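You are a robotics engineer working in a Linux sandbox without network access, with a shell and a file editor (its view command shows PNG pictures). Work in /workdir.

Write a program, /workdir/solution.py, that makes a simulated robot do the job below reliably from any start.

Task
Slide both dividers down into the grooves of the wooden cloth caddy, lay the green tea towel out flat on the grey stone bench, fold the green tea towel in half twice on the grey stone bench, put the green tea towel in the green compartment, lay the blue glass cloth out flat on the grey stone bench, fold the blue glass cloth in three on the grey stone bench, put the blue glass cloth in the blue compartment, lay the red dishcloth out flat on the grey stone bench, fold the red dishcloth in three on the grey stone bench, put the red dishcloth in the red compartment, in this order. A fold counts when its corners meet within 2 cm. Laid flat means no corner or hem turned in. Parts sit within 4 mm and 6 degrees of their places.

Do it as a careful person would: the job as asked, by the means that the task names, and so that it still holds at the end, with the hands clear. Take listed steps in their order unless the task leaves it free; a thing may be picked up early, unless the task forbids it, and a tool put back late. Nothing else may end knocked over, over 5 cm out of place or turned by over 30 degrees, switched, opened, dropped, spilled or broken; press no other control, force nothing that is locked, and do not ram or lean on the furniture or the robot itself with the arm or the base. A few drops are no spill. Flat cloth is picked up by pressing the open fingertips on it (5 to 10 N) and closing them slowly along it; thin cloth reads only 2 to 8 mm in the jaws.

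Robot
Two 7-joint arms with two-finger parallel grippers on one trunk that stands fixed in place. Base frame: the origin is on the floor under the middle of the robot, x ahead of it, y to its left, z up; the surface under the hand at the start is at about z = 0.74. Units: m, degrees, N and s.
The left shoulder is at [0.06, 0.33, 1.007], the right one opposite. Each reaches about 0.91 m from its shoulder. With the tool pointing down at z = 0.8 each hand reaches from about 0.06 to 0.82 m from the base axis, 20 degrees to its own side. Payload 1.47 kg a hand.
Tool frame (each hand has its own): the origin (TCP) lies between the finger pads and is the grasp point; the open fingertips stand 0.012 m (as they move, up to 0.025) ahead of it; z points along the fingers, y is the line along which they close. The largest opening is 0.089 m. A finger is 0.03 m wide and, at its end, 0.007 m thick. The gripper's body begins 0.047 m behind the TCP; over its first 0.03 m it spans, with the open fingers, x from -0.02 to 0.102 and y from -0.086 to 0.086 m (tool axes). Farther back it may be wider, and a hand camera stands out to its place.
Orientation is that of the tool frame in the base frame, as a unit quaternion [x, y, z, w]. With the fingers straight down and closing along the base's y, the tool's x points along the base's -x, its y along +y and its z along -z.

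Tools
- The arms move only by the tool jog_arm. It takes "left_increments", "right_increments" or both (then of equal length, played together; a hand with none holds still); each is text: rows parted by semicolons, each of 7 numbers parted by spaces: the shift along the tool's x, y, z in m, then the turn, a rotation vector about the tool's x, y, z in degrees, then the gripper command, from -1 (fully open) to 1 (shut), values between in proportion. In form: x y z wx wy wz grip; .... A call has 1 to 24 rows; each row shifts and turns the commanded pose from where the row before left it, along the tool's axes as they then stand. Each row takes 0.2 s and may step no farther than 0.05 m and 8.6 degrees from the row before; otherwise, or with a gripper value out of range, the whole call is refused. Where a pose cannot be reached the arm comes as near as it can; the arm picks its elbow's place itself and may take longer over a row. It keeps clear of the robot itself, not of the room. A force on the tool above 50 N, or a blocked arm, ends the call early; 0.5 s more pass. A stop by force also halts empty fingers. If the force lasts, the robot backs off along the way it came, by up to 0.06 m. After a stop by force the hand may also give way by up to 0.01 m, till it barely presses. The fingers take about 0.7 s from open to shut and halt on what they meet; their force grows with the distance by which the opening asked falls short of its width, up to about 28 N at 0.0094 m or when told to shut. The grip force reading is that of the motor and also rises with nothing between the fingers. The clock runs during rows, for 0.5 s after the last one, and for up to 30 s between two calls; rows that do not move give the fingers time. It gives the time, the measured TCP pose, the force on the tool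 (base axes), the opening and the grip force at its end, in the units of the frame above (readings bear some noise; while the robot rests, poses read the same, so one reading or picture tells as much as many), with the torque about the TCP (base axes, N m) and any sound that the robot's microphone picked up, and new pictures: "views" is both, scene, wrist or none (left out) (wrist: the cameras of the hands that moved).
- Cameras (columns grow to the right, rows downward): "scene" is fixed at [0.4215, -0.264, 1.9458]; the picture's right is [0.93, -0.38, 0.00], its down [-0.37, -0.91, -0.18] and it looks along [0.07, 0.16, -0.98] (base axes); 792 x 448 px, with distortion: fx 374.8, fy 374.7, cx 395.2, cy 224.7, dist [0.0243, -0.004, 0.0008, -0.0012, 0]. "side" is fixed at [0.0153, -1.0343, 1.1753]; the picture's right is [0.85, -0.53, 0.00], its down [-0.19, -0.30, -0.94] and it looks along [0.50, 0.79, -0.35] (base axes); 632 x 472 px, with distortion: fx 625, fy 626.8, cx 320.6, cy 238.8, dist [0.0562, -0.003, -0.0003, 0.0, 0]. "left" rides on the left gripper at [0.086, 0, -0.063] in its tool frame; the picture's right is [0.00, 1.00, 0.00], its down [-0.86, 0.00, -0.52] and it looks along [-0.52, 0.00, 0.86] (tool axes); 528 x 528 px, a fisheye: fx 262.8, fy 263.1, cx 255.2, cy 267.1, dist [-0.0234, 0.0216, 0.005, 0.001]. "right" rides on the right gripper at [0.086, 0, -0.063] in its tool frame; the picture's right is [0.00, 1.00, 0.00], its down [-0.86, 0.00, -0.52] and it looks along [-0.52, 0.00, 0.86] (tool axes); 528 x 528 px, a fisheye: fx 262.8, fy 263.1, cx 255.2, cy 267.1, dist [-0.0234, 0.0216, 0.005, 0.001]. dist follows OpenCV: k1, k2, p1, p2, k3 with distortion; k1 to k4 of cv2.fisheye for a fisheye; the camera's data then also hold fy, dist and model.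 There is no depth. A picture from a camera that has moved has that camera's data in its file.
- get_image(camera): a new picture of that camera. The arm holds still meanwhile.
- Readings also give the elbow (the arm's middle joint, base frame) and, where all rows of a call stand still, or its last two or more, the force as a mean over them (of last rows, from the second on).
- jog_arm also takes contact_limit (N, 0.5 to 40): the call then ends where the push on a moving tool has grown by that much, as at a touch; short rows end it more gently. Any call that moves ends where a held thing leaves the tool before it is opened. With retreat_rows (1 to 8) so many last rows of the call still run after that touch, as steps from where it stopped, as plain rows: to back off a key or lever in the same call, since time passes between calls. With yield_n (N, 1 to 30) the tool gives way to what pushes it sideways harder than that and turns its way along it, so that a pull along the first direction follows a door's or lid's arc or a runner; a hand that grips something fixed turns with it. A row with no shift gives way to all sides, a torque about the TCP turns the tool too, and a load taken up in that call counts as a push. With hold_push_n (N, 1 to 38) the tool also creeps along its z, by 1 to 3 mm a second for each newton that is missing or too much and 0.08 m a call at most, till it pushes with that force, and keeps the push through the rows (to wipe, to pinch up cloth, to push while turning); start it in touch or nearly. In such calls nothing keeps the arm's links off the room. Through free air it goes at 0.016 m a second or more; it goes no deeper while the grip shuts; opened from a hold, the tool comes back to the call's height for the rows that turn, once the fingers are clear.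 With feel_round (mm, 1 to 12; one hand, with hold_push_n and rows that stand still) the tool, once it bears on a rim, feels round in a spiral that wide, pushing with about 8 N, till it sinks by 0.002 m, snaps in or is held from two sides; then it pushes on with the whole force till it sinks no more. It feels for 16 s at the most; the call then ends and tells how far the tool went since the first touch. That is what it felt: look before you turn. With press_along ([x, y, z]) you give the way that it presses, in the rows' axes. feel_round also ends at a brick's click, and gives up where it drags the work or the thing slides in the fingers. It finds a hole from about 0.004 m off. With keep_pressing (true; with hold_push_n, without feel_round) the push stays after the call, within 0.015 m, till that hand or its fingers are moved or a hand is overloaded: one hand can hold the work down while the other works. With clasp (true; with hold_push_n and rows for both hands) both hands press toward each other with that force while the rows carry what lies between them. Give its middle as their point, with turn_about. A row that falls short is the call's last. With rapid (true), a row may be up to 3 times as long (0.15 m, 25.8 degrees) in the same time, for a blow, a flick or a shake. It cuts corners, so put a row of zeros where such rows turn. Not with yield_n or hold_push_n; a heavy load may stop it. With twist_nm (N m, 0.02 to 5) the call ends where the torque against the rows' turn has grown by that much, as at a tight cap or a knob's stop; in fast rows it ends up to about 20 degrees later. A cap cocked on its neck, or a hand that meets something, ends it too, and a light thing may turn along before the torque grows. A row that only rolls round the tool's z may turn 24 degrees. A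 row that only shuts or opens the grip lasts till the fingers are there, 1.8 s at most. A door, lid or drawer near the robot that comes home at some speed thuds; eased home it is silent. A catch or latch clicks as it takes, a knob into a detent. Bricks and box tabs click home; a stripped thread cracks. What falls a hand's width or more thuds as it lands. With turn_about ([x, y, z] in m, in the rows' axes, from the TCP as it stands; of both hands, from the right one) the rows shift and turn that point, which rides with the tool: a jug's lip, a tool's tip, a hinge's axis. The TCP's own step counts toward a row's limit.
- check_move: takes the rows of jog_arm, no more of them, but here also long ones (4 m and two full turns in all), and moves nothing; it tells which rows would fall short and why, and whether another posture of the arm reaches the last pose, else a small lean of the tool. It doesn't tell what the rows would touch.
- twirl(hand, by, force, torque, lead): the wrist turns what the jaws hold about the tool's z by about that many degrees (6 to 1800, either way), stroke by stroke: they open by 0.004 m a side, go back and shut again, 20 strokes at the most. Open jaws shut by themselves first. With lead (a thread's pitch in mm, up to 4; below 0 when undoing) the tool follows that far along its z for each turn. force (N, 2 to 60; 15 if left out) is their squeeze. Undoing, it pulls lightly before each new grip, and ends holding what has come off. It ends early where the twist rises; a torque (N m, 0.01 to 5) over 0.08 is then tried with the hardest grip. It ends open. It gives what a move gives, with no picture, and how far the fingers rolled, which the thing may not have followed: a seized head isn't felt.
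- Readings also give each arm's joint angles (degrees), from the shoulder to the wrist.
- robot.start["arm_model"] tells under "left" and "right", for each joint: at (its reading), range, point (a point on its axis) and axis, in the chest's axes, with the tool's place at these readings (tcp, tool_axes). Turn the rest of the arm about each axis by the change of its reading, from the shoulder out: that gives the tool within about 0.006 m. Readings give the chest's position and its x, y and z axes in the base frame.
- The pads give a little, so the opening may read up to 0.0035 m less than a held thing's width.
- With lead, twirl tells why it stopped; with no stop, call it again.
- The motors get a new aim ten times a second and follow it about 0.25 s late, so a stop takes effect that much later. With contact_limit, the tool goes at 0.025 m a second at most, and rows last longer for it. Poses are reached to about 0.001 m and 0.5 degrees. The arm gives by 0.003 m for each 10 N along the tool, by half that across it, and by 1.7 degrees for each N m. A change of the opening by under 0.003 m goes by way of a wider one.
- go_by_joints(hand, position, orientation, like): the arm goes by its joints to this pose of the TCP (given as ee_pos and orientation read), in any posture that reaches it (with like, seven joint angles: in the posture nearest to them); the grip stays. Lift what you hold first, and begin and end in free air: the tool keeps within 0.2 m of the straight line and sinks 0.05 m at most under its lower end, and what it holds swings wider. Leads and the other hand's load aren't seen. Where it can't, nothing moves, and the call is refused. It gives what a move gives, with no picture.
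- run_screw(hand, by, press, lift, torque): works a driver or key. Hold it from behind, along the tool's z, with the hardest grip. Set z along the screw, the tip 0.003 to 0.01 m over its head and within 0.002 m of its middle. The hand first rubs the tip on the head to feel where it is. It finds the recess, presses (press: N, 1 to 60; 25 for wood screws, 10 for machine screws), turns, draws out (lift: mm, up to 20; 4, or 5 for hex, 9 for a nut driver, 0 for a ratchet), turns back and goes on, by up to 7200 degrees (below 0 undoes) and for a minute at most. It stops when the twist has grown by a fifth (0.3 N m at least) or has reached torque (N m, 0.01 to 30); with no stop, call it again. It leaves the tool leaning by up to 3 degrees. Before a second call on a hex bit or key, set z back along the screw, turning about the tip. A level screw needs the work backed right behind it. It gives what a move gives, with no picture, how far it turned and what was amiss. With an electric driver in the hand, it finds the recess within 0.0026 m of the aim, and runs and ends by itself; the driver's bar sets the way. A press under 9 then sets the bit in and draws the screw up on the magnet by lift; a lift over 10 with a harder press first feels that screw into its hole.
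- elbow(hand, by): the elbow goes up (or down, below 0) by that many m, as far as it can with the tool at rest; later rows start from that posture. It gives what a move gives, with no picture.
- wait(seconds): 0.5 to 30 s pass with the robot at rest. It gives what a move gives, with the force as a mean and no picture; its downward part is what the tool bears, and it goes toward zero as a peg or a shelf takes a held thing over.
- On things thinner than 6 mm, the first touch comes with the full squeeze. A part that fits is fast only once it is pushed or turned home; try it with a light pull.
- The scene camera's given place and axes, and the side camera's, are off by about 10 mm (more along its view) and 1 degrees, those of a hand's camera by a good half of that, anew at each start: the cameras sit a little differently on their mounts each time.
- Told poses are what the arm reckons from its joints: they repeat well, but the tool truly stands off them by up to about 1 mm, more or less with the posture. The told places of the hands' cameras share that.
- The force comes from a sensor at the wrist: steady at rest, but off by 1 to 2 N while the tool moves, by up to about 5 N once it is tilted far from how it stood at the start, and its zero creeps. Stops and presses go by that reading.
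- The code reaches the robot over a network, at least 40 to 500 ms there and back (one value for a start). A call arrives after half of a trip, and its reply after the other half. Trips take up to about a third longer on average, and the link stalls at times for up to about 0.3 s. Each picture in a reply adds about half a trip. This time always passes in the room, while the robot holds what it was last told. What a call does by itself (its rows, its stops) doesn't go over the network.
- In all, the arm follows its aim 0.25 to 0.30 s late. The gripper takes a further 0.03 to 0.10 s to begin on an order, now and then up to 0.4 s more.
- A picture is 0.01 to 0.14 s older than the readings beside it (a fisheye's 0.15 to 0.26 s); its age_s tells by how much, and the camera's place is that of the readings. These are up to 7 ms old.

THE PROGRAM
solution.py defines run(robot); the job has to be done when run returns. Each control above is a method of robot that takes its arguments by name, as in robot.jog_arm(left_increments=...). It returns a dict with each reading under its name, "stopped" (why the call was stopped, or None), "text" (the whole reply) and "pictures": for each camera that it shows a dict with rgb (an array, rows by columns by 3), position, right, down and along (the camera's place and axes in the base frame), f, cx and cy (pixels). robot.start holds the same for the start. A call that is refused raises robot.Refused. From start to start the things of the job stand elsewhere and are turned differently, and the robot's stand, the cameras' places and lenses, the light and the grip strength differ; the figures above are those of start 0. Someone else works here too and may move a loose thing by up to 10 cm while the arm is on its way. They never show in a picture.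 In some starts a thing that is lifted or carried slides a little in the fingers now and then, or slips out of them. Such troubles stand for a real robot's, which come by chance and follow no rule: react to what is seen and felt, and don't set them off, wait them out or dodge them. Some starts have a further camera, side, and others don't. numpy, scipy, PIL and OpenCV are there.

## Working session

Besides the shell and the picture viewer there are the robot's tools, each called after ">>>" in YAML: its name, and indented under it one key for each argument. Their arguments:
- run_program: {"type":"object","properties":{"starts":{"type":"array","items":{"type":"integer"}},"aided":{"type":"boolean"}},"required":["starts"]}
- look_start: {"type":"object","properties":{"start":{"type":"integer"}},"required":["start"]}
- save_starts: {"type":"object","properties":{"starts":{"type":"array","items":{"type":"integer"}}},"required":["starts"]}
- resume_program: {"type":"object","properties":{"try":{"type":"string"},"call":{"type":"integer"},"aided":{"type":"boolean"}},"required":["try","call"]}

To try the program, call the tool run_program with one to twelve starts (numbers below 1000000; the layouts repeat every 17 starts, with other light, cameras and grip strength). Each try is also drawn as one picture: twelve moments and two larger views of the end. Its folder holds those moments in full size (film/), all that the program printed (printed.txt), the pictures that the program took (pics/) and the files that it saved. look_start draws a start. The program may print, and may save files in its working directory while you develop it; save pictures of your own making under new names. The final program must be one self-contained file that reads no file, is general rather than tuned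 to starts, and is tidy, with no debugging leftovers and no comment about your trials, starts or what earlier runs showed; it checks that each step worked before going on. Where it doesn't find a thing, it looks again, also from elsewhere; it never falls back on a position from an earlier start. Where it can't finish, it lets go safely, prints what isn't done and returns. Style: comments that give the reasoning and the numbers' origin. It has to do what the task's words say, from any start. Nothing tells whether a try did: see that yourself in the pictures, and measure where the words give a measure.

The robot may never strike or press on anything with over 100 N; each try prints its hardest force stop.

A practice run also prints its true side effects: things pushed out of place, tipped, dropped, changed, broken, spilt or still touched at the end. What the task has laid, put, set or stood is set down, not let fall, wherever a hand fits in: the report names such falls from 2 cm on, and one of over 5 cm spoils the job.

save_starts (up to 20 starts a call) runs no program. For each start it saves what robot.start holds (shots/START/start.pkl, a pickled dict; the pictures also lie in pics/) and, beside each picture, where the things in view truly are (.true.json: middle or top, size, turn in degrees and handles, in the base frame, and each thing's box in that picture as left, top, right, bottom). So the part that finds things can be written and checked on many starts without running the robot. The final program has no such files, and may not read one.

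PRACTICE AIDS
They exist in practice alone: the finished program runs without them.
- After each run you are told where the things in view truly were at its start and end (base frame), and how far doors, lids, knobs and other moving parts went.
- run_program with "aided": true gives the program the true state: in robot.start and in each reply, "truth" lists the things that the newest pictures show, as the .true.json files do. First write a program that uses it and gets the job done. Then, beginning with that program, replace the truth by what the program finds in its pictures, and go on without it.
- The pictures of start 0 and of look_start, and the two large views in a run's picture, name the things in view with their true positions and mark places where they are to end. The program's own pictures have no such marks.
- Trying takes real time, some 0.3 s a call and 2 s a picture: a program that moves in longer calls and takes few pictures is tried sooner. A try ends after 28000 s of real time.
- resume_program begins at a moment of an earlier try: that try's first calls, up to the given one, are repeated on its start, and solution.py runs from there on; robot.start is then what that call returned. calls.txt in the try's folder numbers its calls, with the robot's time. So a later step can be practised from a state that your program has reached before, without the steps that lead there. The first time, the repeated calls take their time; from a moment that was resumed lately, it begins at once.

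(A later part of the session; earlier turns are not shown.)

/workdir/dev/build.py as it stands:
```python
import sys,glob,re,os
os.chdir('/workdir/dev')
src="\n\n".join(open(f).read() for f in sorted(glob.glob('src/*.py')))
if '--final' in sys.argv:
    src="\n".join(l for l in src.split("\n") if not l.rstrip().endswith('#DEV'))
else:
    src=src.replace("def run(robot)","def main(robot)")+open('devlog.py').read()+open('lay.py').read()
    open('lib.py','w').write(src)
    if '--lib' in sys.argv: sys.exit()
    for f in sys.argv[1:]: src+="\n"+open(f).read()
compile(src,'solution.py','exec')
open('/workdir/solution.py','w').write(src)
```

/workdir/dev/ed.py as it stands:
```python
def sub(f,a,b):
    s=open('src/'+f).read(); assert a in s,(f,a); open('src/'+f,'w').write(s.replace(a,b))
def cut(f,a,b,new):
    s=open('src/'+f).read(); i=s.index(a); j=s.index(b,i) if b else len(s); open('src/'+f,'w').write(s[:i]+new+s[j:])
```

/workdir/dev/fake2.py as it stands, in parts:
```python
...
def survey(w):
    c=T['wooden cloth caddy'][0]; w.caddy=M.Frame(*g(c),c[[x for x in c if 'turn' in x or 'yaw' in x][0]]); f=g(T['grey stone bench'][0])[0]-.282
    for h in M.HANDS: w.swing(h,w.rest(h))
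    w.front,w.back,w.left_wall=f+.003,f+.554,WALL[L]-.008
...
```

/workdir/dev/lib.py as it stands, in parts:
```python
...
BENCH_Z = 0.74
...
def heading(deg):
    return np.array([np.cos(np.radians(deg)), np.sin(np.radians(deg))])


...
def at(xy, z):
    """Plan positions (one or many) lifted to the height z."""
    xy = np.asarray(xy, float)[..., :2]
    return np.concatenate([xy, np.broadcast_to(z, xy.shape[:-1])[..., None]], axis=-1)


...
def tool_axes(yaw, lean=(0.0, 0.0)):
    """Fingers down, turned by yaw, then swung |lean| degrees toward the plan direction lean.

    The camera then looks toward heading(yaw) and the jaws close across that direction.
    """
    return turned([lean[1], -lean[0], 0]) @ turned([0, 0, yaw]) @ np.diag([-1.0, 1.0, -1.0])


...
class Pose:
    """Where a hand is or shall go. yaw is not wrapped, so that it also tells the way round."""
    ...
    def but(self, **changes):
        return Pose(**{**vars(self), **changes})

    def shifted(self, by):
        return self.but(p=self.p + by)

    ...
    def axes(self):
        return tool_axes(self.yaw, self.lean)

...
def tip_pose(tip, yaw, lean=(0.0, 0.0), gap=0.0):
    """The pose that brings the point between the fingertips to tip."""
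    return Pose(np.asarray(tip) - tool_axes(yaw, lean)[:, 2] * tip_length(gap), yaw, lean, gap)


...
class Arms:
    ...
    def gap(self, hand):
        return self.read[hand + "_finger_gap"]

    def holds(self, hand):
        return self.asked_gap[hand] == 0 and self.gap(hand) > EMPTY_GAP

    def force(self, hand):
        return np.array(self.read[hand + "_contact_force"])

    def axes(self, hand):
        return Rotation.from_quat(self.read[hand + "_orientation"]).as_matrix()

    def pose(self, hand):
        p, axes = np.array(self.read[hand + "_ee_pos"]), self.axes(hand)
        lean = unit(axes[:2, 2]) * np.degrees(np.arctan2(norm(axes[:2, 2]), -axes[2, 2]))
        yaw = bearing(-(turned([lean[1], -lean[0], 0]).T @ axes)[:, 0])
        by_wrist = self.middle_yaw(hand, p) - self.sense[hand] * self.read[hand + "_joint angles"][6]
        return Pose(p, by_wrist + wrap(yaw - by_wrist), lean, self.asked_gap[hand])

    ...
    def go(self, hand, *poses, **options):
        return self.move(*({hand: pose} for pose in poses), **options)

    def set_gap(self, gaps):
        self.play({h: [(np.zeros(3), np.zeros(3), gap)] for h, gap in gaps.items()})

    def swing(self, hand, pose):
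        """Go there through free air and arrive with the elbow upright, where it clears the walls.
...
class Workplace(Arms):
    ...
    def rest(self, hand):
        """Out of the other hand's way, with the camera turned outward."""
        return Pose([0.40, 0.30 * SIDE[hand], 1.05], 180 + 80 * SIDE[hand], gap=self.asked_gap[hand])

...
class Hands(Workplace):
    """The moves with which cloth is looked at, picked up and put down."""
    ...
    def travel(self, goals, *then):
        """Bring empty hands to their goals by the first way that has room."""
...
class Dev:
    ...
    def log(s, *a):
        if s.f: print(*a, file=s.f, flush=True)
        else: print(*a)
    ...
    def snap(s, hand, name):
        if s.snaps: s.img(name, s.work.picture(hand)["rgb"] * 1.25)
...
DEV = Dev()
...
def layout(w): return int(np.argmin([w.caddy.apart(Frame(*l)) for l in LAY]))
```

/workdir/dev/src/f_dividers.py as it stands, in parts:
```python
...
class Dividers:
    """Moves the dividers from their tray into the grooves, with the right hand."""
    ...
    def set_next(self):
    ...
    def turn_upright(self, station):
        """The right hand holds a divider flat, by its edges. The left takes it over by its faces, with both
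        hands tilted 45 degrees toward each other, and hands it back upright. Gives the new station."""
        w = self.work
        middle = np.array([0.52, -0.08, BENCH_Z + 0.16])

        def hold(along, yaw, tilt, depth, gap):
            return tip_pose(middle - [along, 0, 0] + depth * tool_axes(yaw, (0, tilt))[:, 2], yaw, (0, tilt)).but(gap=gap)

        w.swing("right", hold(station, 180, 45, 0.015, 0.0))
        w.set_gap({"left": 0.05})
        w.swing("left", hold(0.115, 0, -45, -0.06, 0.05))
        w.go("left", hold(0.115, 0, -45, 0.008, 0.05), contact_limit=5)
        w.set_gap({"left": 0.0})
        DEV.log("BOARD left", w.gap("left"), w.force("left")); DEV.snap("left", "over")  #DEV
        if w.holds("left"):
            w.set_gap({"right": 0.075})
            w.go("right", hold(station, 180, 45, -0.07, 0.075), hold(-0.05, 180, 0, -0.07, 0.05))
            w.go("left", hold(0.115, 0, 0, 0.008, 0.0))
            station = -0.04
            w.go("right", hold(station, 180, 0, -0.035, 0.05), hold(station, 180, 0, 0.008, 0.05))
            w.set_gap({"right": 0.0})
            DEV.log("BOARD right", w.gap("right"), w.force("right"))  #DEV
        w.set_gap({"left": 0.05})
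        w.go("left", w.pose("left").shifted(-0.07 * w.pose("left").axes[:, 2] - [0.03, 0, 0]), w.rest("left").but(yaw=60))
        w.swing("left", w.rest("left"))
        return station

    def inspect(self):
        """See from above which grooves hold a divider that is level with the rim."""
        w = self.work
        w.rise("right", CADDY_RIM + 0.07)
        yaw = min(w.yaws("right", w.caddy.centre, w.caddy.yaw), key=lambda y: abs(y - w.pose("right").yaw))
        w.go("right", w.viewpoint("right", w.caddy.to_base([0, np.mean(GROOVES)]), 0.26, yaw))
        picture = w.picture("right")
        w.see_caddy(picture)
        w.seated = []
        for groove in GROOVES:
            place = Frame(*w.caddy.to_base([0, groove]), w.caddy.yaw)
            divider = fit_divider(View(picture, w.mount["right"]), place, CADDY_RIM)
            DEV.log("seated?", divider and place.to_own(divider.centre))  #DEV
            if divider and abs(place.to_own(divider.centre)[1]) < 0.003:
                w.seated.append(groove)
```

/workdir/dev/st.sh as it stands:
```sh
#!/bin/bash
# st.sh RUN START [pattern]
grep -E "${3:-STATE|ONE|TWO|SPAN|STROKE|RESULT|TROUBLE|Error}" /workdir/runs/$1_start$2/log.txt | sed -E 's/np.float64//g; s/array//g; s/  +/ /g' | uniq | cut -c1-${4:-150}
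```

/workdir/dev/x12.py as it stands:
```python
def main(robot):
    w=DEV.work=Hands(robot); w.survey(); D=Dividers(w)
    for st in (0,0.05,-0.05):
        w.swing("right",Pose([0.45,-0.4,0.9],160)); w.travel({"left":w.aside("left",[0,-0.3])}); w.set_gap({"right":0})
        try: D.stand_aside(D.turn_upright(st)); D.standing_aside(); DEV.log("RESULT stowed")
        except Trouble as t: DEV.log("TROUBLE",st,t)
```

```bash
cd /workdir/dev; python3 - <<'EOF'
from ed import sub
sub('f_dividers.py',"0.115","0.12")
sub('f_dividers.py',"hold(-0.05, 180, 0, -0.07, 0.05))","hold(-0.09, 180, 10, -0.06, 0.05))")
sub('f_dividers.py',"station = -0.04\n","station = -0.055\n")
sub('f_dividers.py','''        w.set_gap({"left": 0.05})
        w.swing("left", hold(0.12, 0, -45, -0.06, 0.05))
''','''        w.travel({"left": Pose([0.48, 0.2, 1.0], 200, gap=0.05)})
        w.swing("left", hold(0.12, 0, -45, -0.06, 0.05))
''')
sub('f_dividers.py','''w.rest("left").but(yaw=60))
        w.swing("left", w.rest("left"))''','''Pose([0.45, 0.15, 1.0], 20, gap=0.05))
        w.swing("left", Pose([0.48, 0.25, 1.03], 260))''')
EOF
python3 build.py x12.py; for L in 0 3 6; do python3 fake2.py $L; grep -E "RESULT|TROUBLE|NO ROOM|Error" /tmp/fk$L/log.txt; done
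cat > x13.py <<'EOF'
def main(robot):
    w=DEV.work=Hands(robot); w.survey(); L=layout(w); DEV.fumbles=[[True],[False,True]][L%2]; D=Dividers(w)
    for _ in range(5):
        if len(w.seated)==2 or time.time()-DEV.t0>650: break
        D.set_next()
    DEV.log("RESULT",w.seated)
EOF
python3 build.py x13.py
```

```text
NO ROOM 3 4 -0.039 {'r': (array([ 0.575, -0.08 ,  0.917]), 180, array([0., 0.]))}
TROUBLE 0 there is no room for that move
NO ROOM 3 4 -0.039 {'r': (array([ 0.575, -0.08 ,  0.917]), 180, array([0., 0.]))}
TROUBLE 0.05 there is no room for that move
NO ROOM 3 4 -0.039 {'r': (array([ 0.575, -0.08 ,  0.917]), 180, array([0., 0.]))}
TROUBLE -0.05 there is no room for that move
NO ROOM 3 4 -0.039 {'r': (array([ 0.575, -0.08 ,  0.917]), 180, array([0., 0.]))}
TROUBLE 0 there is no room for that move
NO ROOM 3 4 -0.039 {'r': (array([ 0.575, -0.08 ,  0.917]), 180, array([0., 0.]))}
TROUBLE 0.05 there is no room for that move
NO ROOM 3 4 -0.039 {'r': (array([ 0.575, -0.08 ,  0.917]), 180, array([0., 0.]))}
TROUBLE -0.05 there is no room for that move
NO ROOM 3 4 -0.039 {'r': (array([ 0.575, -0.08 ,  0.917]), 180, array([0., 0.]))}
TROUBLE 0 there is no room for that move
NO ROOM 3 4 -0.039 {'r': (array([ 0.575, -0.08 ,  0.917]), 180, array([0., 0.]))}
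TROUBLE 0.05 there is no room for that move
NO ROOM 3 4 -0.039 {'r': (array([ 0.575, -0.08 ,  0.917]), 180, array([0., 0.]))}
TROUBLE -0.05 there is no room for that move
```

```bash
cd /workdir/dev; python3 - <<'EOF'
from ed import sub,cut
cut('f_dividers.py',"        middle = np.array([0.52, -0.08","    def inspect",'''        middle = np.array([0.44, -0.06, BENCH_Z + 0.16])

        def hold(along, yaw, tilt, depth, gap):
            tip = middle + at(along * heading(yaw), 0) + depth * tool_axes(yaw, (0, tilt))[:, 2]
            return tip_pose(tip, yaw, (0, tilt)).but(gap=gap)

        w.swing("right", hold(station, 180, 45, 0.015, 0.0))
        w.travel({"left": Pose([0.48, 0.2, 1.0], 200, gap=0.05)})
        w.swing("left", hold(-0.12, 180, -45, -0.06, 0.05))
        w.go("left", hold(-0.12, 180, -45, 0.008, 0.05), contact_limit=5)
        w.set_gap({"left": 0.0})
        DEV.log("BOARD left", w.gap("left"), w.force("left")); DEV.snap("left", "over")  #DEV
        if w.holds("left"):
            w.set_gap({"right": 0.075})
            w.go("right", hold(station, 180, 45, -0.07, 0.075), hold(-0.14, 90, 10, -0.07, 0.05))
            w.go("left", hold(-0.12, 270, 0, 0.008, 0.0))
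            station = -0.04
            w.go("right", hold(station, 90, 0, -0.04, 0.05), hold(station, 90, 0, 0.008, 0.05))
            w.set_gap({"right": 0.0})
            DEV.log("BOARD right", w.gap("right"), w.force("right"))  #DEV
        w.set_gap({"left": 0.05})
        w.go("left", w.pose("left").shifted(-0.07 * w.pose("left").axes[:, 2] + [0, 0.03, 0]))
        w.swing("left", Pose([0.48, 0.3, 1.03], 260))
        return station

''')
EOF
python3 build.py x12.py; for L in 0 3 6; do python3 fake2.py $L; grep -E "RESULT|TROUBLE|NO ROOM|Error" /tmp/fk$L/log.txt; done; python3 build.py x13.py
```

```text
RESULT stowed
RESULT stowed
RESULT stowed
RESULT stowed
RESULT stowed
RESULT stowed
RESULT stowed
RESULT stowed
RESULT stowed
```

>>> run_program:
  starts: [85,86,87,88,89,90,91,92]
  aided: true

```text
start 85: the program ran to its end; ended at 246 s after 113 calls; force stops 0; side effects: none; picture: runs/033_start85/film.png
truly, at the start (base frame, m): wooden cloth caddy middle [0.546, -0.203, 0.765], turned -163.0 degrees; caddy divider middle [0.486, -0.534, 0.766], turned -7.0 degrees; caddy divider middle [0.48, -0.578, 0.766], turned -7.0 degrees; green tea towel middle [0.763, 0.301, 0.764], its own corners [[0.704, 0.357, 0.743], [0.692, 0.221, 0.741], [0.823, 0.194, 0.78], [0.837, 0.417, 0.741]], 24% lying open; grey stone bench top [0.562, -0.4, 0.74], turned -90.0 degrees; green compartment top [0.58, -0.317, 0.745], turned -163.0 degrees; blue glass cloth middle [0.341, 0.208, 0.757], its own corners [[0.416, 0.229, 0.741], [0.42, 0.175, 0.761], [0.259, 0.141, 0.732], [0.378, 0.173, 0.763]], 28% lying open; blue compartment top [0.538, -0.175, 0.745], turned -163.0 degrees; red dishcloth middle [0.529, 0.288, 0.757], its own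 corners [[0.539, 0.296, 0.741], [0.503, 0.258, 0.741], [0.513, 0.356, 0.755], [0.588, 0.328, 0.741]], 21% lying open; red compartment top [0.504, -0.061, 0.745], turned -163.0 degrees
truly, at the end (base frame, m): wooden cloth caddy middle [0.548, -0.202, 0.765], turned -163.0 degrees; caddy divider middle [0.557, -0.231, 0.767], turned -164.0 degrees; caddy divider middle [0.523, -0.117, 0.767], turned 17.0 degrees; green tea towel middle [0.763, 0.301, 0.764], its own corners [[0.704, 0.357, 0.743], [0.692, 0.221, 0.741], [0.823, 0.194, 0.78], [0.837, 0.417, 0.741]], 24% lying open; grey stone bench top [0.562, -0.4, 0.74], turned -90.0 degrees; green compartment top [0.582, -0.316, 0.745], turned -163.0 degrees; blue glass cloth middle [0.341, 0.208, 0.757], its own corners [[0.416, 0.229, 0.741], [0.42, 0.175, 0.761], [0.259, 0.141, 0.732], [0.378, 0.173, 0.763]], 28% lying open; blue compartment top [0.54, -0.174, 0.745], turned -163.0 degrees; red dishcloth middle [0.529, 0.288, 0.757], its own corners [[0.539, 0.296, 0.741], [0.503, 0.258, 0.741], [0.513, 0.356, 0.755], [0.588, 0.328, 0.741]], 21% lying open; red compartment top [0.506, -0.06, 0.745], turned -163.0 degrees

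start 86: the program ran to its end; ended at 152 s after 98 calls; force stops 0; side effects: none; picture: runs/033_start86/film.png
truly, at the start (base frame, m): wooden cloth caddy middle [0.595, -0.265, 0.765], turned 76.0 degrees; caddy divider middle [0.586, -0.548, 0.766], turned 5.0 degrees; caddy divider middle [0.59, -0.592, 0.766], turned 5.0 degrees; green tea towel middle [0.837, 0.264, 0.765], its own corners [[0.737, 0.308, 0.741], [0.782, 0.184, 0.741], [0.878, 0.181, 0.743], [0.867, 0.36, 0.753]], 22% lying open; grey stone bench top [0.612, -0.4, 0.74], turned -90.0 degrees; green compartment top [0.479, -0.237, 0.745], turned 76.0 degrees; blue glass cloth middle [0.405, 0.259, 0.758], its own corners [[0.474, 0.296, 0.741], [0.473, 0.211, 0.741], [0.319, 0.181, 0.741], [0.45, 0.27, 0.767]], 27% lying open; blue compartment top [0.622, -0.272, 0.745], turned 76.0 degrees; red dishcloth middle [0.582, 0.325, 0.755], its own corners [[0.579, 0.332, 0.741], [0.631, 0.251, 0.759], [0.476, 0.242, 0.741], [0.53, 0.45, 0.741]], 45% lying open; red compartment top [0.738, -0.3, 0.745], turned 76.0 degrees
truly, at the end (base frame, m): wooden cloth caddy middle [0.596, -0.264, 0.765], turned 76.0 degrees; caddy divider middle [0.566, -0.256, 0.767], turned 76.0 degrees; caddy divider middle [0.634, -0.355, 0.778], turned 56.0 degrees; green tea towel middle [0.837, 0.264, 0.765], its own corners [[0.737, 0.308, 0.741], [0.782, 0.184, 0.741], [0.878, 0.181, 0.743], [0.867, 0.36, 0.753]], 22% lying open; grey stone bench top [0.612, -0.4, 0.74], turned -90.0 degrees; green compartment top [0.481, -0.235, 0.745], turned 76.0 degrees; blue glass cloth middle [0.405, 0.259, 0.758], its own corners [[0.474, 0.296, 0.741], [0.473, 0.211, 0.741], [0.319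, 0.181, 0.741], [0.45, 0.27, 0.767]], 27% lying open; blue compartment top [0.624, -0.271, 0.745], turned 76.0 degrees; red dishcloth middle [0.582, 0.325, 0.755], its own corners [[0.579, 0.332, 0.741], [0.631, 0.251, 0.759], [0.476, 0.242, 0.741], [0.53, 0.45, 0.741]], 45% lying open; red compartment top [0.74, -0.299, 0.745], turned 76.0 degrees; pink tray middle [0.588, -0.57, 0.749], turned -85.0 degrees

start 87: the program ran to its end; ended at 248 s after 129 calls; force stops 0; side effects: none; picture: runs/033_start87/film.png
truly, at the start (base frame, m): wooden cloth caddy middle [0.461, -0.295, 0.765], turned 90.0 degrees; caddy divider middle [0.52, -0.55, 0.766], turned 12.0 degrees; caddy divider middle [0.529, -0.593, 0.766], turned 12.0 degrees; green tea towel middle [0.717, 0.273, 0.762], its own corners [[0.648, 0.321, 0.743], [0.676, 0.197, 0.741], [0.795, 0.207, 0.742], [0.762, 0.397, 0.741]], 23% lying open; grey stone bench top [0.512, -0.4, 0.74], turned -90.0 degrees; green compartment top [0.342, -0.295, 0.745], turned 90.0 degrees; blue glass cloth middle [0.308, 0.249, 0.758], its own corners [[0.37, 0.306, 0.741], [0.386, 0.256, 0.747], [0.249, 0.162, 0.741], [0.334, 0.256, 0.772]], 26% lying open; blue compartment top [0.49, -0.295, 0.745], turned 90.0 degrees; red dishcloth middle [0.471, 0.232, 0.755], its own corners [[0.48, 0.26, 0.741], [0.53, 0.171, 0.759], [0.366, 0.251, 0.779], [0.49, 0.352, 0.741]], 38% lying open; red compartment top [0.609, -0.296, 0.745], turned 90.0 degrees; pink tray middle [0.525, -0.572, 0.749], turned -78.0 degrees
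truly, at the end (base frame, m): wooden cloth caddy middle [0.464, -0.294, 0.765], turned 90.0 degrees; caddy divider middle [0.433, -0.295, 0.767], turned 90.0 degrees; caddy divider middle [0.478, -0.711, 0.742], turned 29.0 degrees; green tea towel middle [0.717, 0.273, 0.762], its own corners [[0.648, 0.321, 0.743], [0.676, 0.197, 0.741], [0.795, 0.207, 0.742], [0.762, 0.397, 0.741]], 23% lying open; grey stone bench top [0.512, -0.4, 0.74], turned -90.0 degrees; green compartment top [0.345, -0.293, 0.745], turned 90.0 degrees; blue glass cloth middle [0.308, 0.249, 0.758], its own corners [[0.37, 0.306, 0.741], [0.386, 0.256, 0.747], [0.249, 0.162, 0.741], [0.334, 0.256, 0.772]], 26% lying open; blue compartment top [0.493, -0.294, 0.745], turned 90.0 degrees; red dishcloth middle [0.471, 0.232, 0.755], its own corners [[0.48, 0.26, 0.741], [0.53, 0.171, 0.759], [0.366, 0.251, 0.779], [0.49, 0.352, 0.741]], 38% lying open; red compartment top [0.612, -0.295, 0.745], turned 90.0 degrees

start 88: the program ran to its end; ended at 240 s after 132 calls; force stops 0; side effects: none; picture: runs/033_start88/film.png
truly, at the start (base frame, m): wooden cloth caddy middle [0.539, -0.272, 0.765], turned -99.0 degrees; caddy divider middle [0.508, -0.55, 0.766], turned -5.0 degrees; caddy divider middle [0.504, -0.594, 0.766], turned -5.0 degrees; green tea towel middle [0.714, 0.261, 0.763], its own corners [[0.647, 0.316, 0.741], [0.677, 0.18, 0.741], [0.743, 0.218, 0.752], [0.753, 0.372, 0.742]], 21% lying open; grey stone bench top [0.512, -0.4, 0.74], turned -90.0 degrees; green compartment top [0.657, -0.291, 0.745], turned -99.0 degrees; blue glass cloth middle [0.283, 0.278, 0.757], its own corners [[0.347, 0.325, 0.741], [0.383, 0.277, 0.756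], [0.248, 0.159, 0.743], [0.284, 0.267, 0.766]], 32% lying open; blue compartment top [0.511, -0.267, 0.745], turned -99.0 degrees; red dishcloth middle [0.467, 0.277, 0.757], its own corners [[0.469, 0.296, 0.741], [0.544, 0.195, 0.749], [0.459, 0.266, 0.788], [0.427, 0.405, 0.741]], 39% lying open; red compartment top [0.394, -0.248, 0.745], turned -99.0 degrees
truly, at the end (base frame, m): wooden cloth caddy middle [0.539, -0.271, 0.765], turned -99.0 degrees; caddy divider middle [0.57, -0.277, 0.767], turned 81.0 degrees; caddy divider middle [0.452, -0.257, 0.767], turned -99.0 degrees; green tea towel middle [0.714, 0.261, 0.763], its own corners [[0.647, 0.316, 0.741], [0.677, 0.18, 0.741], [0.743, 0.218, 0.752], [0.753, 0.372, 0.742]], 21% lying open; grey stone bench top [0.512, -0.4, 0.74], turned -90.0 degrees; green compartment top [0.656, -0.29, 0.745], turned -99.0 degrees; blue glass cloth middle [0.283, 0.278, 0.757], its own corners [[0.347, 0.325, 0.741], [0.383, 0.277, 0.756], [0.248, 0.159, 0.743], [0.284, 0.267, 0.766]], 32% lying open; blue compartment top [0.511, -0.267, 0.745], turned -99.0 degrees; red dishcloth middle [0.467, 0.277, 0.757], its own corners [[0.469, 0.296, 0.741], [0.544, 0.195, 0.749], [0.459, 0.266, 0.788], [0.427, 0.405, 0.741]], 39% lying open; red compartment top [0.393, -0.248, 0.745], turned -99.0 degrees; pink tray middle [0.506, -0.573, 0.749], turned -95.0 degrees

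start 89: the program ran to its end; ended at 184 s after 108 calls; force stops 0; side effects: none; picture: runs/033_start89/film.png
truly, at the start (base frame, m): wooden cloth caddy middle [0.514, -0.204, 0.765], turned -96.0 degrees; caddy divider middle [0.445, -0.486, 0.766], turned -17.0 degrees; caddy divider middle [0.433, -0.528, 0.766], turned -17.0 degrees; green tea towel middle [0.715, 0.341, 0.763], its own corners [[0.653, 0.382, 0.741], [0.676, 0.249, 0.741], [0.753, 0.361, 0.803], [0.711, 0.457, 0.742]], 23% lying open; grey stone bench top [0.512, -0.35, 0.74], turned -90.0 degrees; green compartment top [0.632, -0.216, 0.745], turned -96.0 degrees; blue glass cloth middle [0.307, 0.288, 0.757], its own corners [[0.381, 0.331, 0.741], [0.399, 0.271, 0.756], [0.244, 0.196, 0.741], [0.3, 0.298, 0.792]], 30% lying open; blue compartment top [0.485, -0.201, 0.745], turned -96.0 degrees; red dishcloth middle [0.468, 0.406, 0.755], its own corners [[0.479, 0.438, 0.741], [0.536, 0.312, 0.747], [0.415, 0.351, 0.753], [0.451, 0.535, 0.741]], 37% lying open; red compartment top [0.367, -0.189, 0.745], turned -96.0 degrees
truly, at the end (base frame, m): wooden cloth caddy middle [0.513, -0.206, 0.765], turned -96.0 degrees; caddy divider middle [0.483, -0.41, 0.778], turned -50.0 degrees; caddy divider middle [0.544, -0.209, 0.767], turned -96.0 degrees; green tea towel middle [0.715, 0.341, 0.763], its own corners [[0.653, 0.382, 0.741], [0.676, 0.249, 0.741], [0.753, 0.361, 0.803], [0.711, 0.457, 0.742]], 23% lying open; grey stone bench top [0.512, -0.35, 0.74], turned -90.0 degrees; green compartment top [0.631, -0.218, 0.745], turned -96.0 degrees; blue glass cloth middle [0.307, 0.288, 0.757], its own corners [[0.381, 0.331, 0.741], [0.399,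 0.271, 0.756], [0.244, 0.196, 0.741], [0.3, 0.298, 0.792]], 30% lying open; blue compartment top [0.484, -0.203, 0.745], turned -96.0 degrees; red dishcloth middle [0.468, 0.406, 0.755], its own corners [[0.479, 0.438, 0.741], [0.536, 0.312, 0.747], [0.415, 0.351, 0.753], [0.451, 0.535, 0.741]], 37% lying open; red compartment top [0.366, -0.19, 0.745], turned -96.0 degrees; pink tray middle [0.438, -0.509, 0.749], turned -107.0 degrees

start 90: the program ran to its end; ended at 174 s after 107 calls; force stops 0; side effects: none; picture: runs/033_start90/film.png
truly, at the start (base frame, m): wooden cloth caddy middle [0.522, -0.198, 0.765], turned 106.0 degrees; caddy divider middle [0.533, -0.502, 0.766], turned -19.0 degrees; caddy divider middle [0.519, -0.544, 0.766], turned -19.0 degrees; green tea towel middle [0.721, 0.4, 0.76], its own corners [[0.648, 0.442, 0.741], [0.69, 0.303, 0.741], [0.733, 0.48, 0.76], [0.727, 0.558, 0.741]], 27% lying open; grey stone bench top [0.512, -0.35, 0.74], turned -90.0 degrees; green compartment top [0.408, -0.231, 0.745], turned 106.0 degrees; blue glass cloth middle [0.279, 0.34, 0.755], its own corners [[0.365, 0.368, 0.746], [0.378, 0.306, 0.757], [0.219, 0.259, 0.706], [0.281, 0.346, 0.792]], 31% lying open; blue compartment top [0.55, -0.19, 0.745], turned 106.0 degrees; red dishcloth middle [0.471, 0.318, 0.757], its own corners [[0.473, 0.344, 0.741], [0.531, 0.257, 0.756], [0.381, 0.288, 0.741], [0.437, 0.415, 0.741]], 32% lying open; red compartment top [0.664, -0.157, 0.745], turned 106.0 degrees
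truly, at the end (base frame, m): wooden cloth caddy middle [0.524, -0.198, 0.765], turned 106.0 degrees; caddy divider middle [0.494, -0.206, 0.767], turned -74.0 degrees; caddy divider middle [0.568, -0.412, 0.774], turned -27.0 degrees; green tea towel middle [0.721, 0.4, 0.76], its own corners [[0.648, 0.442, 0.741], [0.69, 0.303, 0.741], [0.733, 0.48, 0.76], [0.727, 0.558, 0.741]], 27% lying open; grey stone bench top [0.512, -0.35, 0.74], turned -90.0 degrees; green compartment top [0.409, -0.23, 0.745], turned 106.0 degrees; blue glass cloth middle [0.279, 0.34, 0.755], its own corners [[0.365, 0.368, 0.746], [0.378, 0.306, 0.757], [0.219, 0.259, 0.706], [0.281, 0.346, 0.792]], 31% lying open; blue compartment top [0.551, -0.19, 0.745], turned 106.0 degrees; red dishcloth middle [0.471, 0.318, 0.757], its own corners [[0.473, 0.344, 0.741], [0.531, 0.257, 0.756], [0.381, 0.288, 0.741], [0.437, 0.415, 0.741]], 32% lying open; red compartment top [0.666, -0.157, 0.745], turned 106.0 degrees

start 91: the program ran to its end; ended at 199 s after 101 calls; force stops 0; side effects: none; picture: runs/033_start91/film.png
truly, at the start (base frame, m): wooden cloth caddy middle [0.544, -0.365, 0.765], turned -95.0 degrees; caddy divider middle [0.508, -0.602, 0.766], turned -5.0 degrees; caddy divider middle [0.504, -0.646, 0.766], turned -5.0 degrees; green tea towel middle [0.768, 0.199, 0.765], its own corners [[0.683, 0.252, 0.741], [0.722, 0.14, 0.741], [0.815, 0.123, 0.823], [0.811, 0.316, 0.747]], 22% lying open; grey stone bench top [0.562, -0.45, 0.74], turned -90.0 degrees; green compartment top [0.662, -0.375, 0.745], turned -95.0 degrees; blue glass cloth middle [0.326, 0.271, 0.748], its own corners [[0.412, 0.311, 0.753], [0.428, 0.25, 0.761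], [0.278, 0.172, 0.741], [0.223, 0.301, 0.682]], 37% lying open; blue compartment top [0.515, -0.363, 0.745], turned -95.0 degrees; red dishcloth middle [0.533, 0.182, 0.757], its own corners [[0.525, 0.192, 0.741], [0.592, 0.088, 0.744], [0.539, 0.206, 0.777], [0.531, 0.306, 0.741]], 35% lying open; red compartment top [0.396, -0.353, 0.745], turned -95.0 degrees
truly, at the end (base frame, m): wooden cloth caddy middle [0.545, -0.364, 0.765], turned -95.0 degrees; caddy divider middle [0.577, -0.368, 0.767], turned 85.0 degrees; caddy divider middle [0.458, -0.357, 0.767], turned -95.0 degrees; green tea towel middle [0.768, 0.199, 0.765], its own corners [[0.683, 0.252, 0.741], [0.722, 0.14, 0.741], [0.815, 0.123, 0.823], [0.811, 0.316, 0.747]], 22% lying open; grey stone bench top [0.562, -0.45, 0.74], turned -90.0 degrees; green compartment top [0.664, -0.374, 0.745], turned -95.0 degrees; blue glass cloth middle [0.326, 0.271, 0.748], its own corners [[0.412, 0.311, 0.753], [0.428, 0.25, 0.761], [0.278, 0.172, 0.741], [0.223, 0.301, 0.682]], 37% lying open; blue compartment top [0.517, -0.362, 0.745], turned -95.0 degrees; red dishcloth middle [0.533, 0.182, 0.757], its own corners [[0.525, 0.192, 0.741], [0.592, 0.088, 0.744], [0.539, 0.206, 0.777], [0.531, 0.306, 0.741]], 35% lying open; red compartment top [0.398, -0.352, 0.745], turned -95.0 degrees; pink tray middle [0.506, -0.624, 0.749], turned -95.0 degrees

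start 92: the program ran to its end; ended at 200 s after 112 calls; force stops 0; side effects: none; picture: runs/033_start92/film.png
truly, at the start (base frame, m): wooden cloth caddy middle [0.525, -0.223, 0.765], turned 73.0 degrees; caddy divider middle [0.42, -0.539, 0.766], turned -5.0 degrees; caddy divider middle [0.416, -0.583, 0.766], turned -5.0 degrees; green tea towel middle [0.716, 0.271, 0.763], its own corners [[0.631, 0.304, 0.741], [0.667, 0.175, 0.745], [0.755, 0.291, 0.757], [0.718, 0.426, 0.742]], 26% lying open; grey stone bench top [0.512, -0.4, 0.74], turned -90.0 degrees; green compartment top [0.411, -0.189, 0.745], turned 73.0 degrees; blue glass cloth middle [0.299, 0.246, 0.764], its own corners [[0.349, 0.293, 0.741], [0.395, 0.249, 0.742], [0.252, 0.137, 0.746], [0.318, 0.241, 0.77]], 30% lying open; blue compartment top [0.552, -0.232, 0.745], turned 73.0 degrees; red dishcloth middle [0.479, 0.288, 0.757], its own corners [[0.489, 0.296, 0.741], [0.453, 0.258, 0.741], [0.463, 0.356, 0.755], [0.538, 0.328, 0.741]], 21% lying open; red compartment top [0.666, -0.267, 0.745], turned 73.0 degrees
truly, at the end (base frame, m): wooden cloth caddy middle [0.528, -0.225, 0.765], turned 73.0 degrees; caddy divider middle [0.499, -0.217, 0.767], turned 73.0 degrees; caddy divider middle [0.612, -0.252, 0.767], turned 73.0 degrees; green tea towel middle [0.716, 0.271, 0.763], its own corners [[0.631, 0.304, 0.741], [0.667, 0.175, 0.745], [0.755, 0.291, 0.757], [0.718, 0.426, 0.742]], 26% lying open; grey stone bench top [0.512, -0.4, 0.74], turned -90.0 degrees; green compartment top [0.414, -0.191, 0.745], turned 73.0 degrees; blue glass cloth middle [0.299, 0.246, 0.764], its own corners [[0.349, 0.293, 0.741], [0.395, 0.249, 0.742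], [0.252, 0.137, 0.746], [0.318, 0.241, 0.77]], 30% lying open; blue compartment top [0.556, -0.234, 0.745], turned 73.0 degrees; red dishcloth middle [0.479, 0.288, 0.757], its own corners [[0.489, 0.296, 0.741], [0.453, 0.258, 0.741], [0.463, 0.356, 0.755], [0.538, 0.328, 0.741]], 21% lying open; red compartment top [0.669, -0.268, 0.745], turned 73.0 degrees; pink tray middle [0.418, -0.561, 0.749], turned -95.0 degrees
```

```bash
cd /workdir/dev; for s in 85 86 87 88 89 90 91 92; do echo "== $s"; ./st.sh 033 $s "^BOARD|^TROUBLE|depth end|RESULT|Error|NO ROOM|REFUSED" 130; done
```

```text
== 85
BOARD dropped at 0.51
TROUBLE test drop
BOARD [ 0.521 -0.3519 0.7816] [-0.9733 -0.0524 0.2237] [[0.52, -0.352, 0.777], [0.48, -0.578, 0.766]]
BOARD gap 0.0448 0.0
BOARD left 0.0053 [-0.3 -0.7 -0.4]
BOARD right 0.0049 [-0.4 -0.1 -0.3]
depth end 0.04410000000000003
depth end 0.045500000000000096
RESULT [0.0305, -0.0882]
== 86
depth end 0.04490000000000005
BOARD dropped at 0.71
TROUBLE test drop
TROUBLE no divider was found
RESULT [0.0305]
== 87
BOARD dropped at 0.19
TROUBLE test drop
BOARD [ 0.4983 -0.5062 0.7754] [-0.8957 -0.4215 -0.1414] [[0.496, -0.507, 0.773], [0.53, -0.593, 0.766]]
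BOARD gap 0.0 -0.05
TROUBLE it has slipped out of the fingers
BOARD [ 0.4998 -0.5111 0.7735] [-0.9192 -0.3726 -0.1276] [[0.498, -0.512, 0.771], [0.53, -0.593, 0.766]]
BOARD gap 0.0 -0.05
TROUBLE it has slipped out of the fingers
BOARD [ 0.5012 -0.5177 0.7518] [-0.9799 -0.1992 0.0123] [[0.499, -0.517, 0.75], [0.53, -0.594, 0.766]]
BOARD gap 0.0081 0.0
depth end 0.04180000000000006
TROUBLE stopped in row 13 (right hand): the held thing left the tool; the commanded pose is now the measured one
RESULT [0.0305]
== 88
depth end 0.04540000000000011
BOARD dropped at 0.16
TROUBLE test drop
BOARD [ 0.4956 -0.4953 0.7515] [-0.9915 -0.1295 0.0153] [[0.57, -0.278, 0.767], [0.497, -0.494, 0.75]]
BOARD gap 0.0 -0.05
TROUBLE it has slipped out of the fingers
BOARD [ 0.4892 -0.4748 0.7541] [-0.9957 -0.0215 -0.0904] [[0.571, -0.277, 0.767], [0.494, -0.471, 0.742]]
BOARD gap 0.0451 -0.020000000000000004
BOARD left 0.0058 [ 1.1 4.1 -0.4]
BOARD right 0.0051 [0.7 0. 0.5]
depth end 0.04430000000000012
RESULT [0.0305, -0.0882]
== 89
BOARD dropped at 0.33
TROUBLE test drop
depth end 0.04480000000000006
TROUBLE no divider was found
RESULT [0.0305]
== 90
depth end 0.04430000000000012
BOARD dropped at 0.33
TROUBLE test drop
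TROUBLE no divider was found
RESULT [0.0305]
== 91
BOARD dropped at 0.76
TROUBLE test drop
BOARD [ 0.5647 -0.4143 0.8139] [-0.2932 0.937 -0.19 ] [[0.562, -0.416, 0.794], [0.504, -0.646, 0.766]]
BOARD gap 0.0048 0.0
depth end 0.046600000000000086
depth end 0.044600000000000084
RESULT [0.0305, -0.0882]
== 92
depth end 0.04490000000000005
BOARD dropped at 0.62
TROUBLE test drop
BOARD [ 0.5306 -0.3256 0.7325] [-0.8006 -0.5584 -0.2174] [[0.497, -0.216, 0.767], [0.52, -0.344, 0.784]]
BOARD gap 0.0448 0.0
BOARD left 0.0 [-0.4 0.2 0.1]
depth end 0.044400000000000106
RESULT [0.0305, -0.0882]
```

```bash
cd /workdir/dev; ls; wc -l src/*
```

```text
b58.py
b60.py
base0.py
build.py
crop.py
devlog.py
dry.sh
e1.py
e2.py
e3.py
e4.py
e5.py
e6.py
e7.py
e8.py
ed.py
fake.py
fake2.py
flatset.py
gath.py
kin0.py
lay.py
lg.py
lib.py
mk.py
mont.py
mont2.py
p0.py
p1.py
pat.py
pitch.py
rlib.py
show.sh
src
src_old1
src_old2
src_old3
st.sh
stops.sh
t.py
tipdata.py
tools.py
two.py
x1.py
x10.py
x11.py
x12.py
x13.py
x2.py
x3.py
x4.py
x5.py
x6.py
x7.py
x8.py
x9.py
xlib.py
   340 src/a_motion.py
    90 src/b_vision.py
   260 src/c_caddy.py
   146 src/d_outline.py
   131 src/e_work.py
   217 src/f_dividers.py
   300 src/g_hands.py
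   291 src/h_cloth.py
   171 src/i_fold.py
    58 src/j_job.py
  2004 total
```

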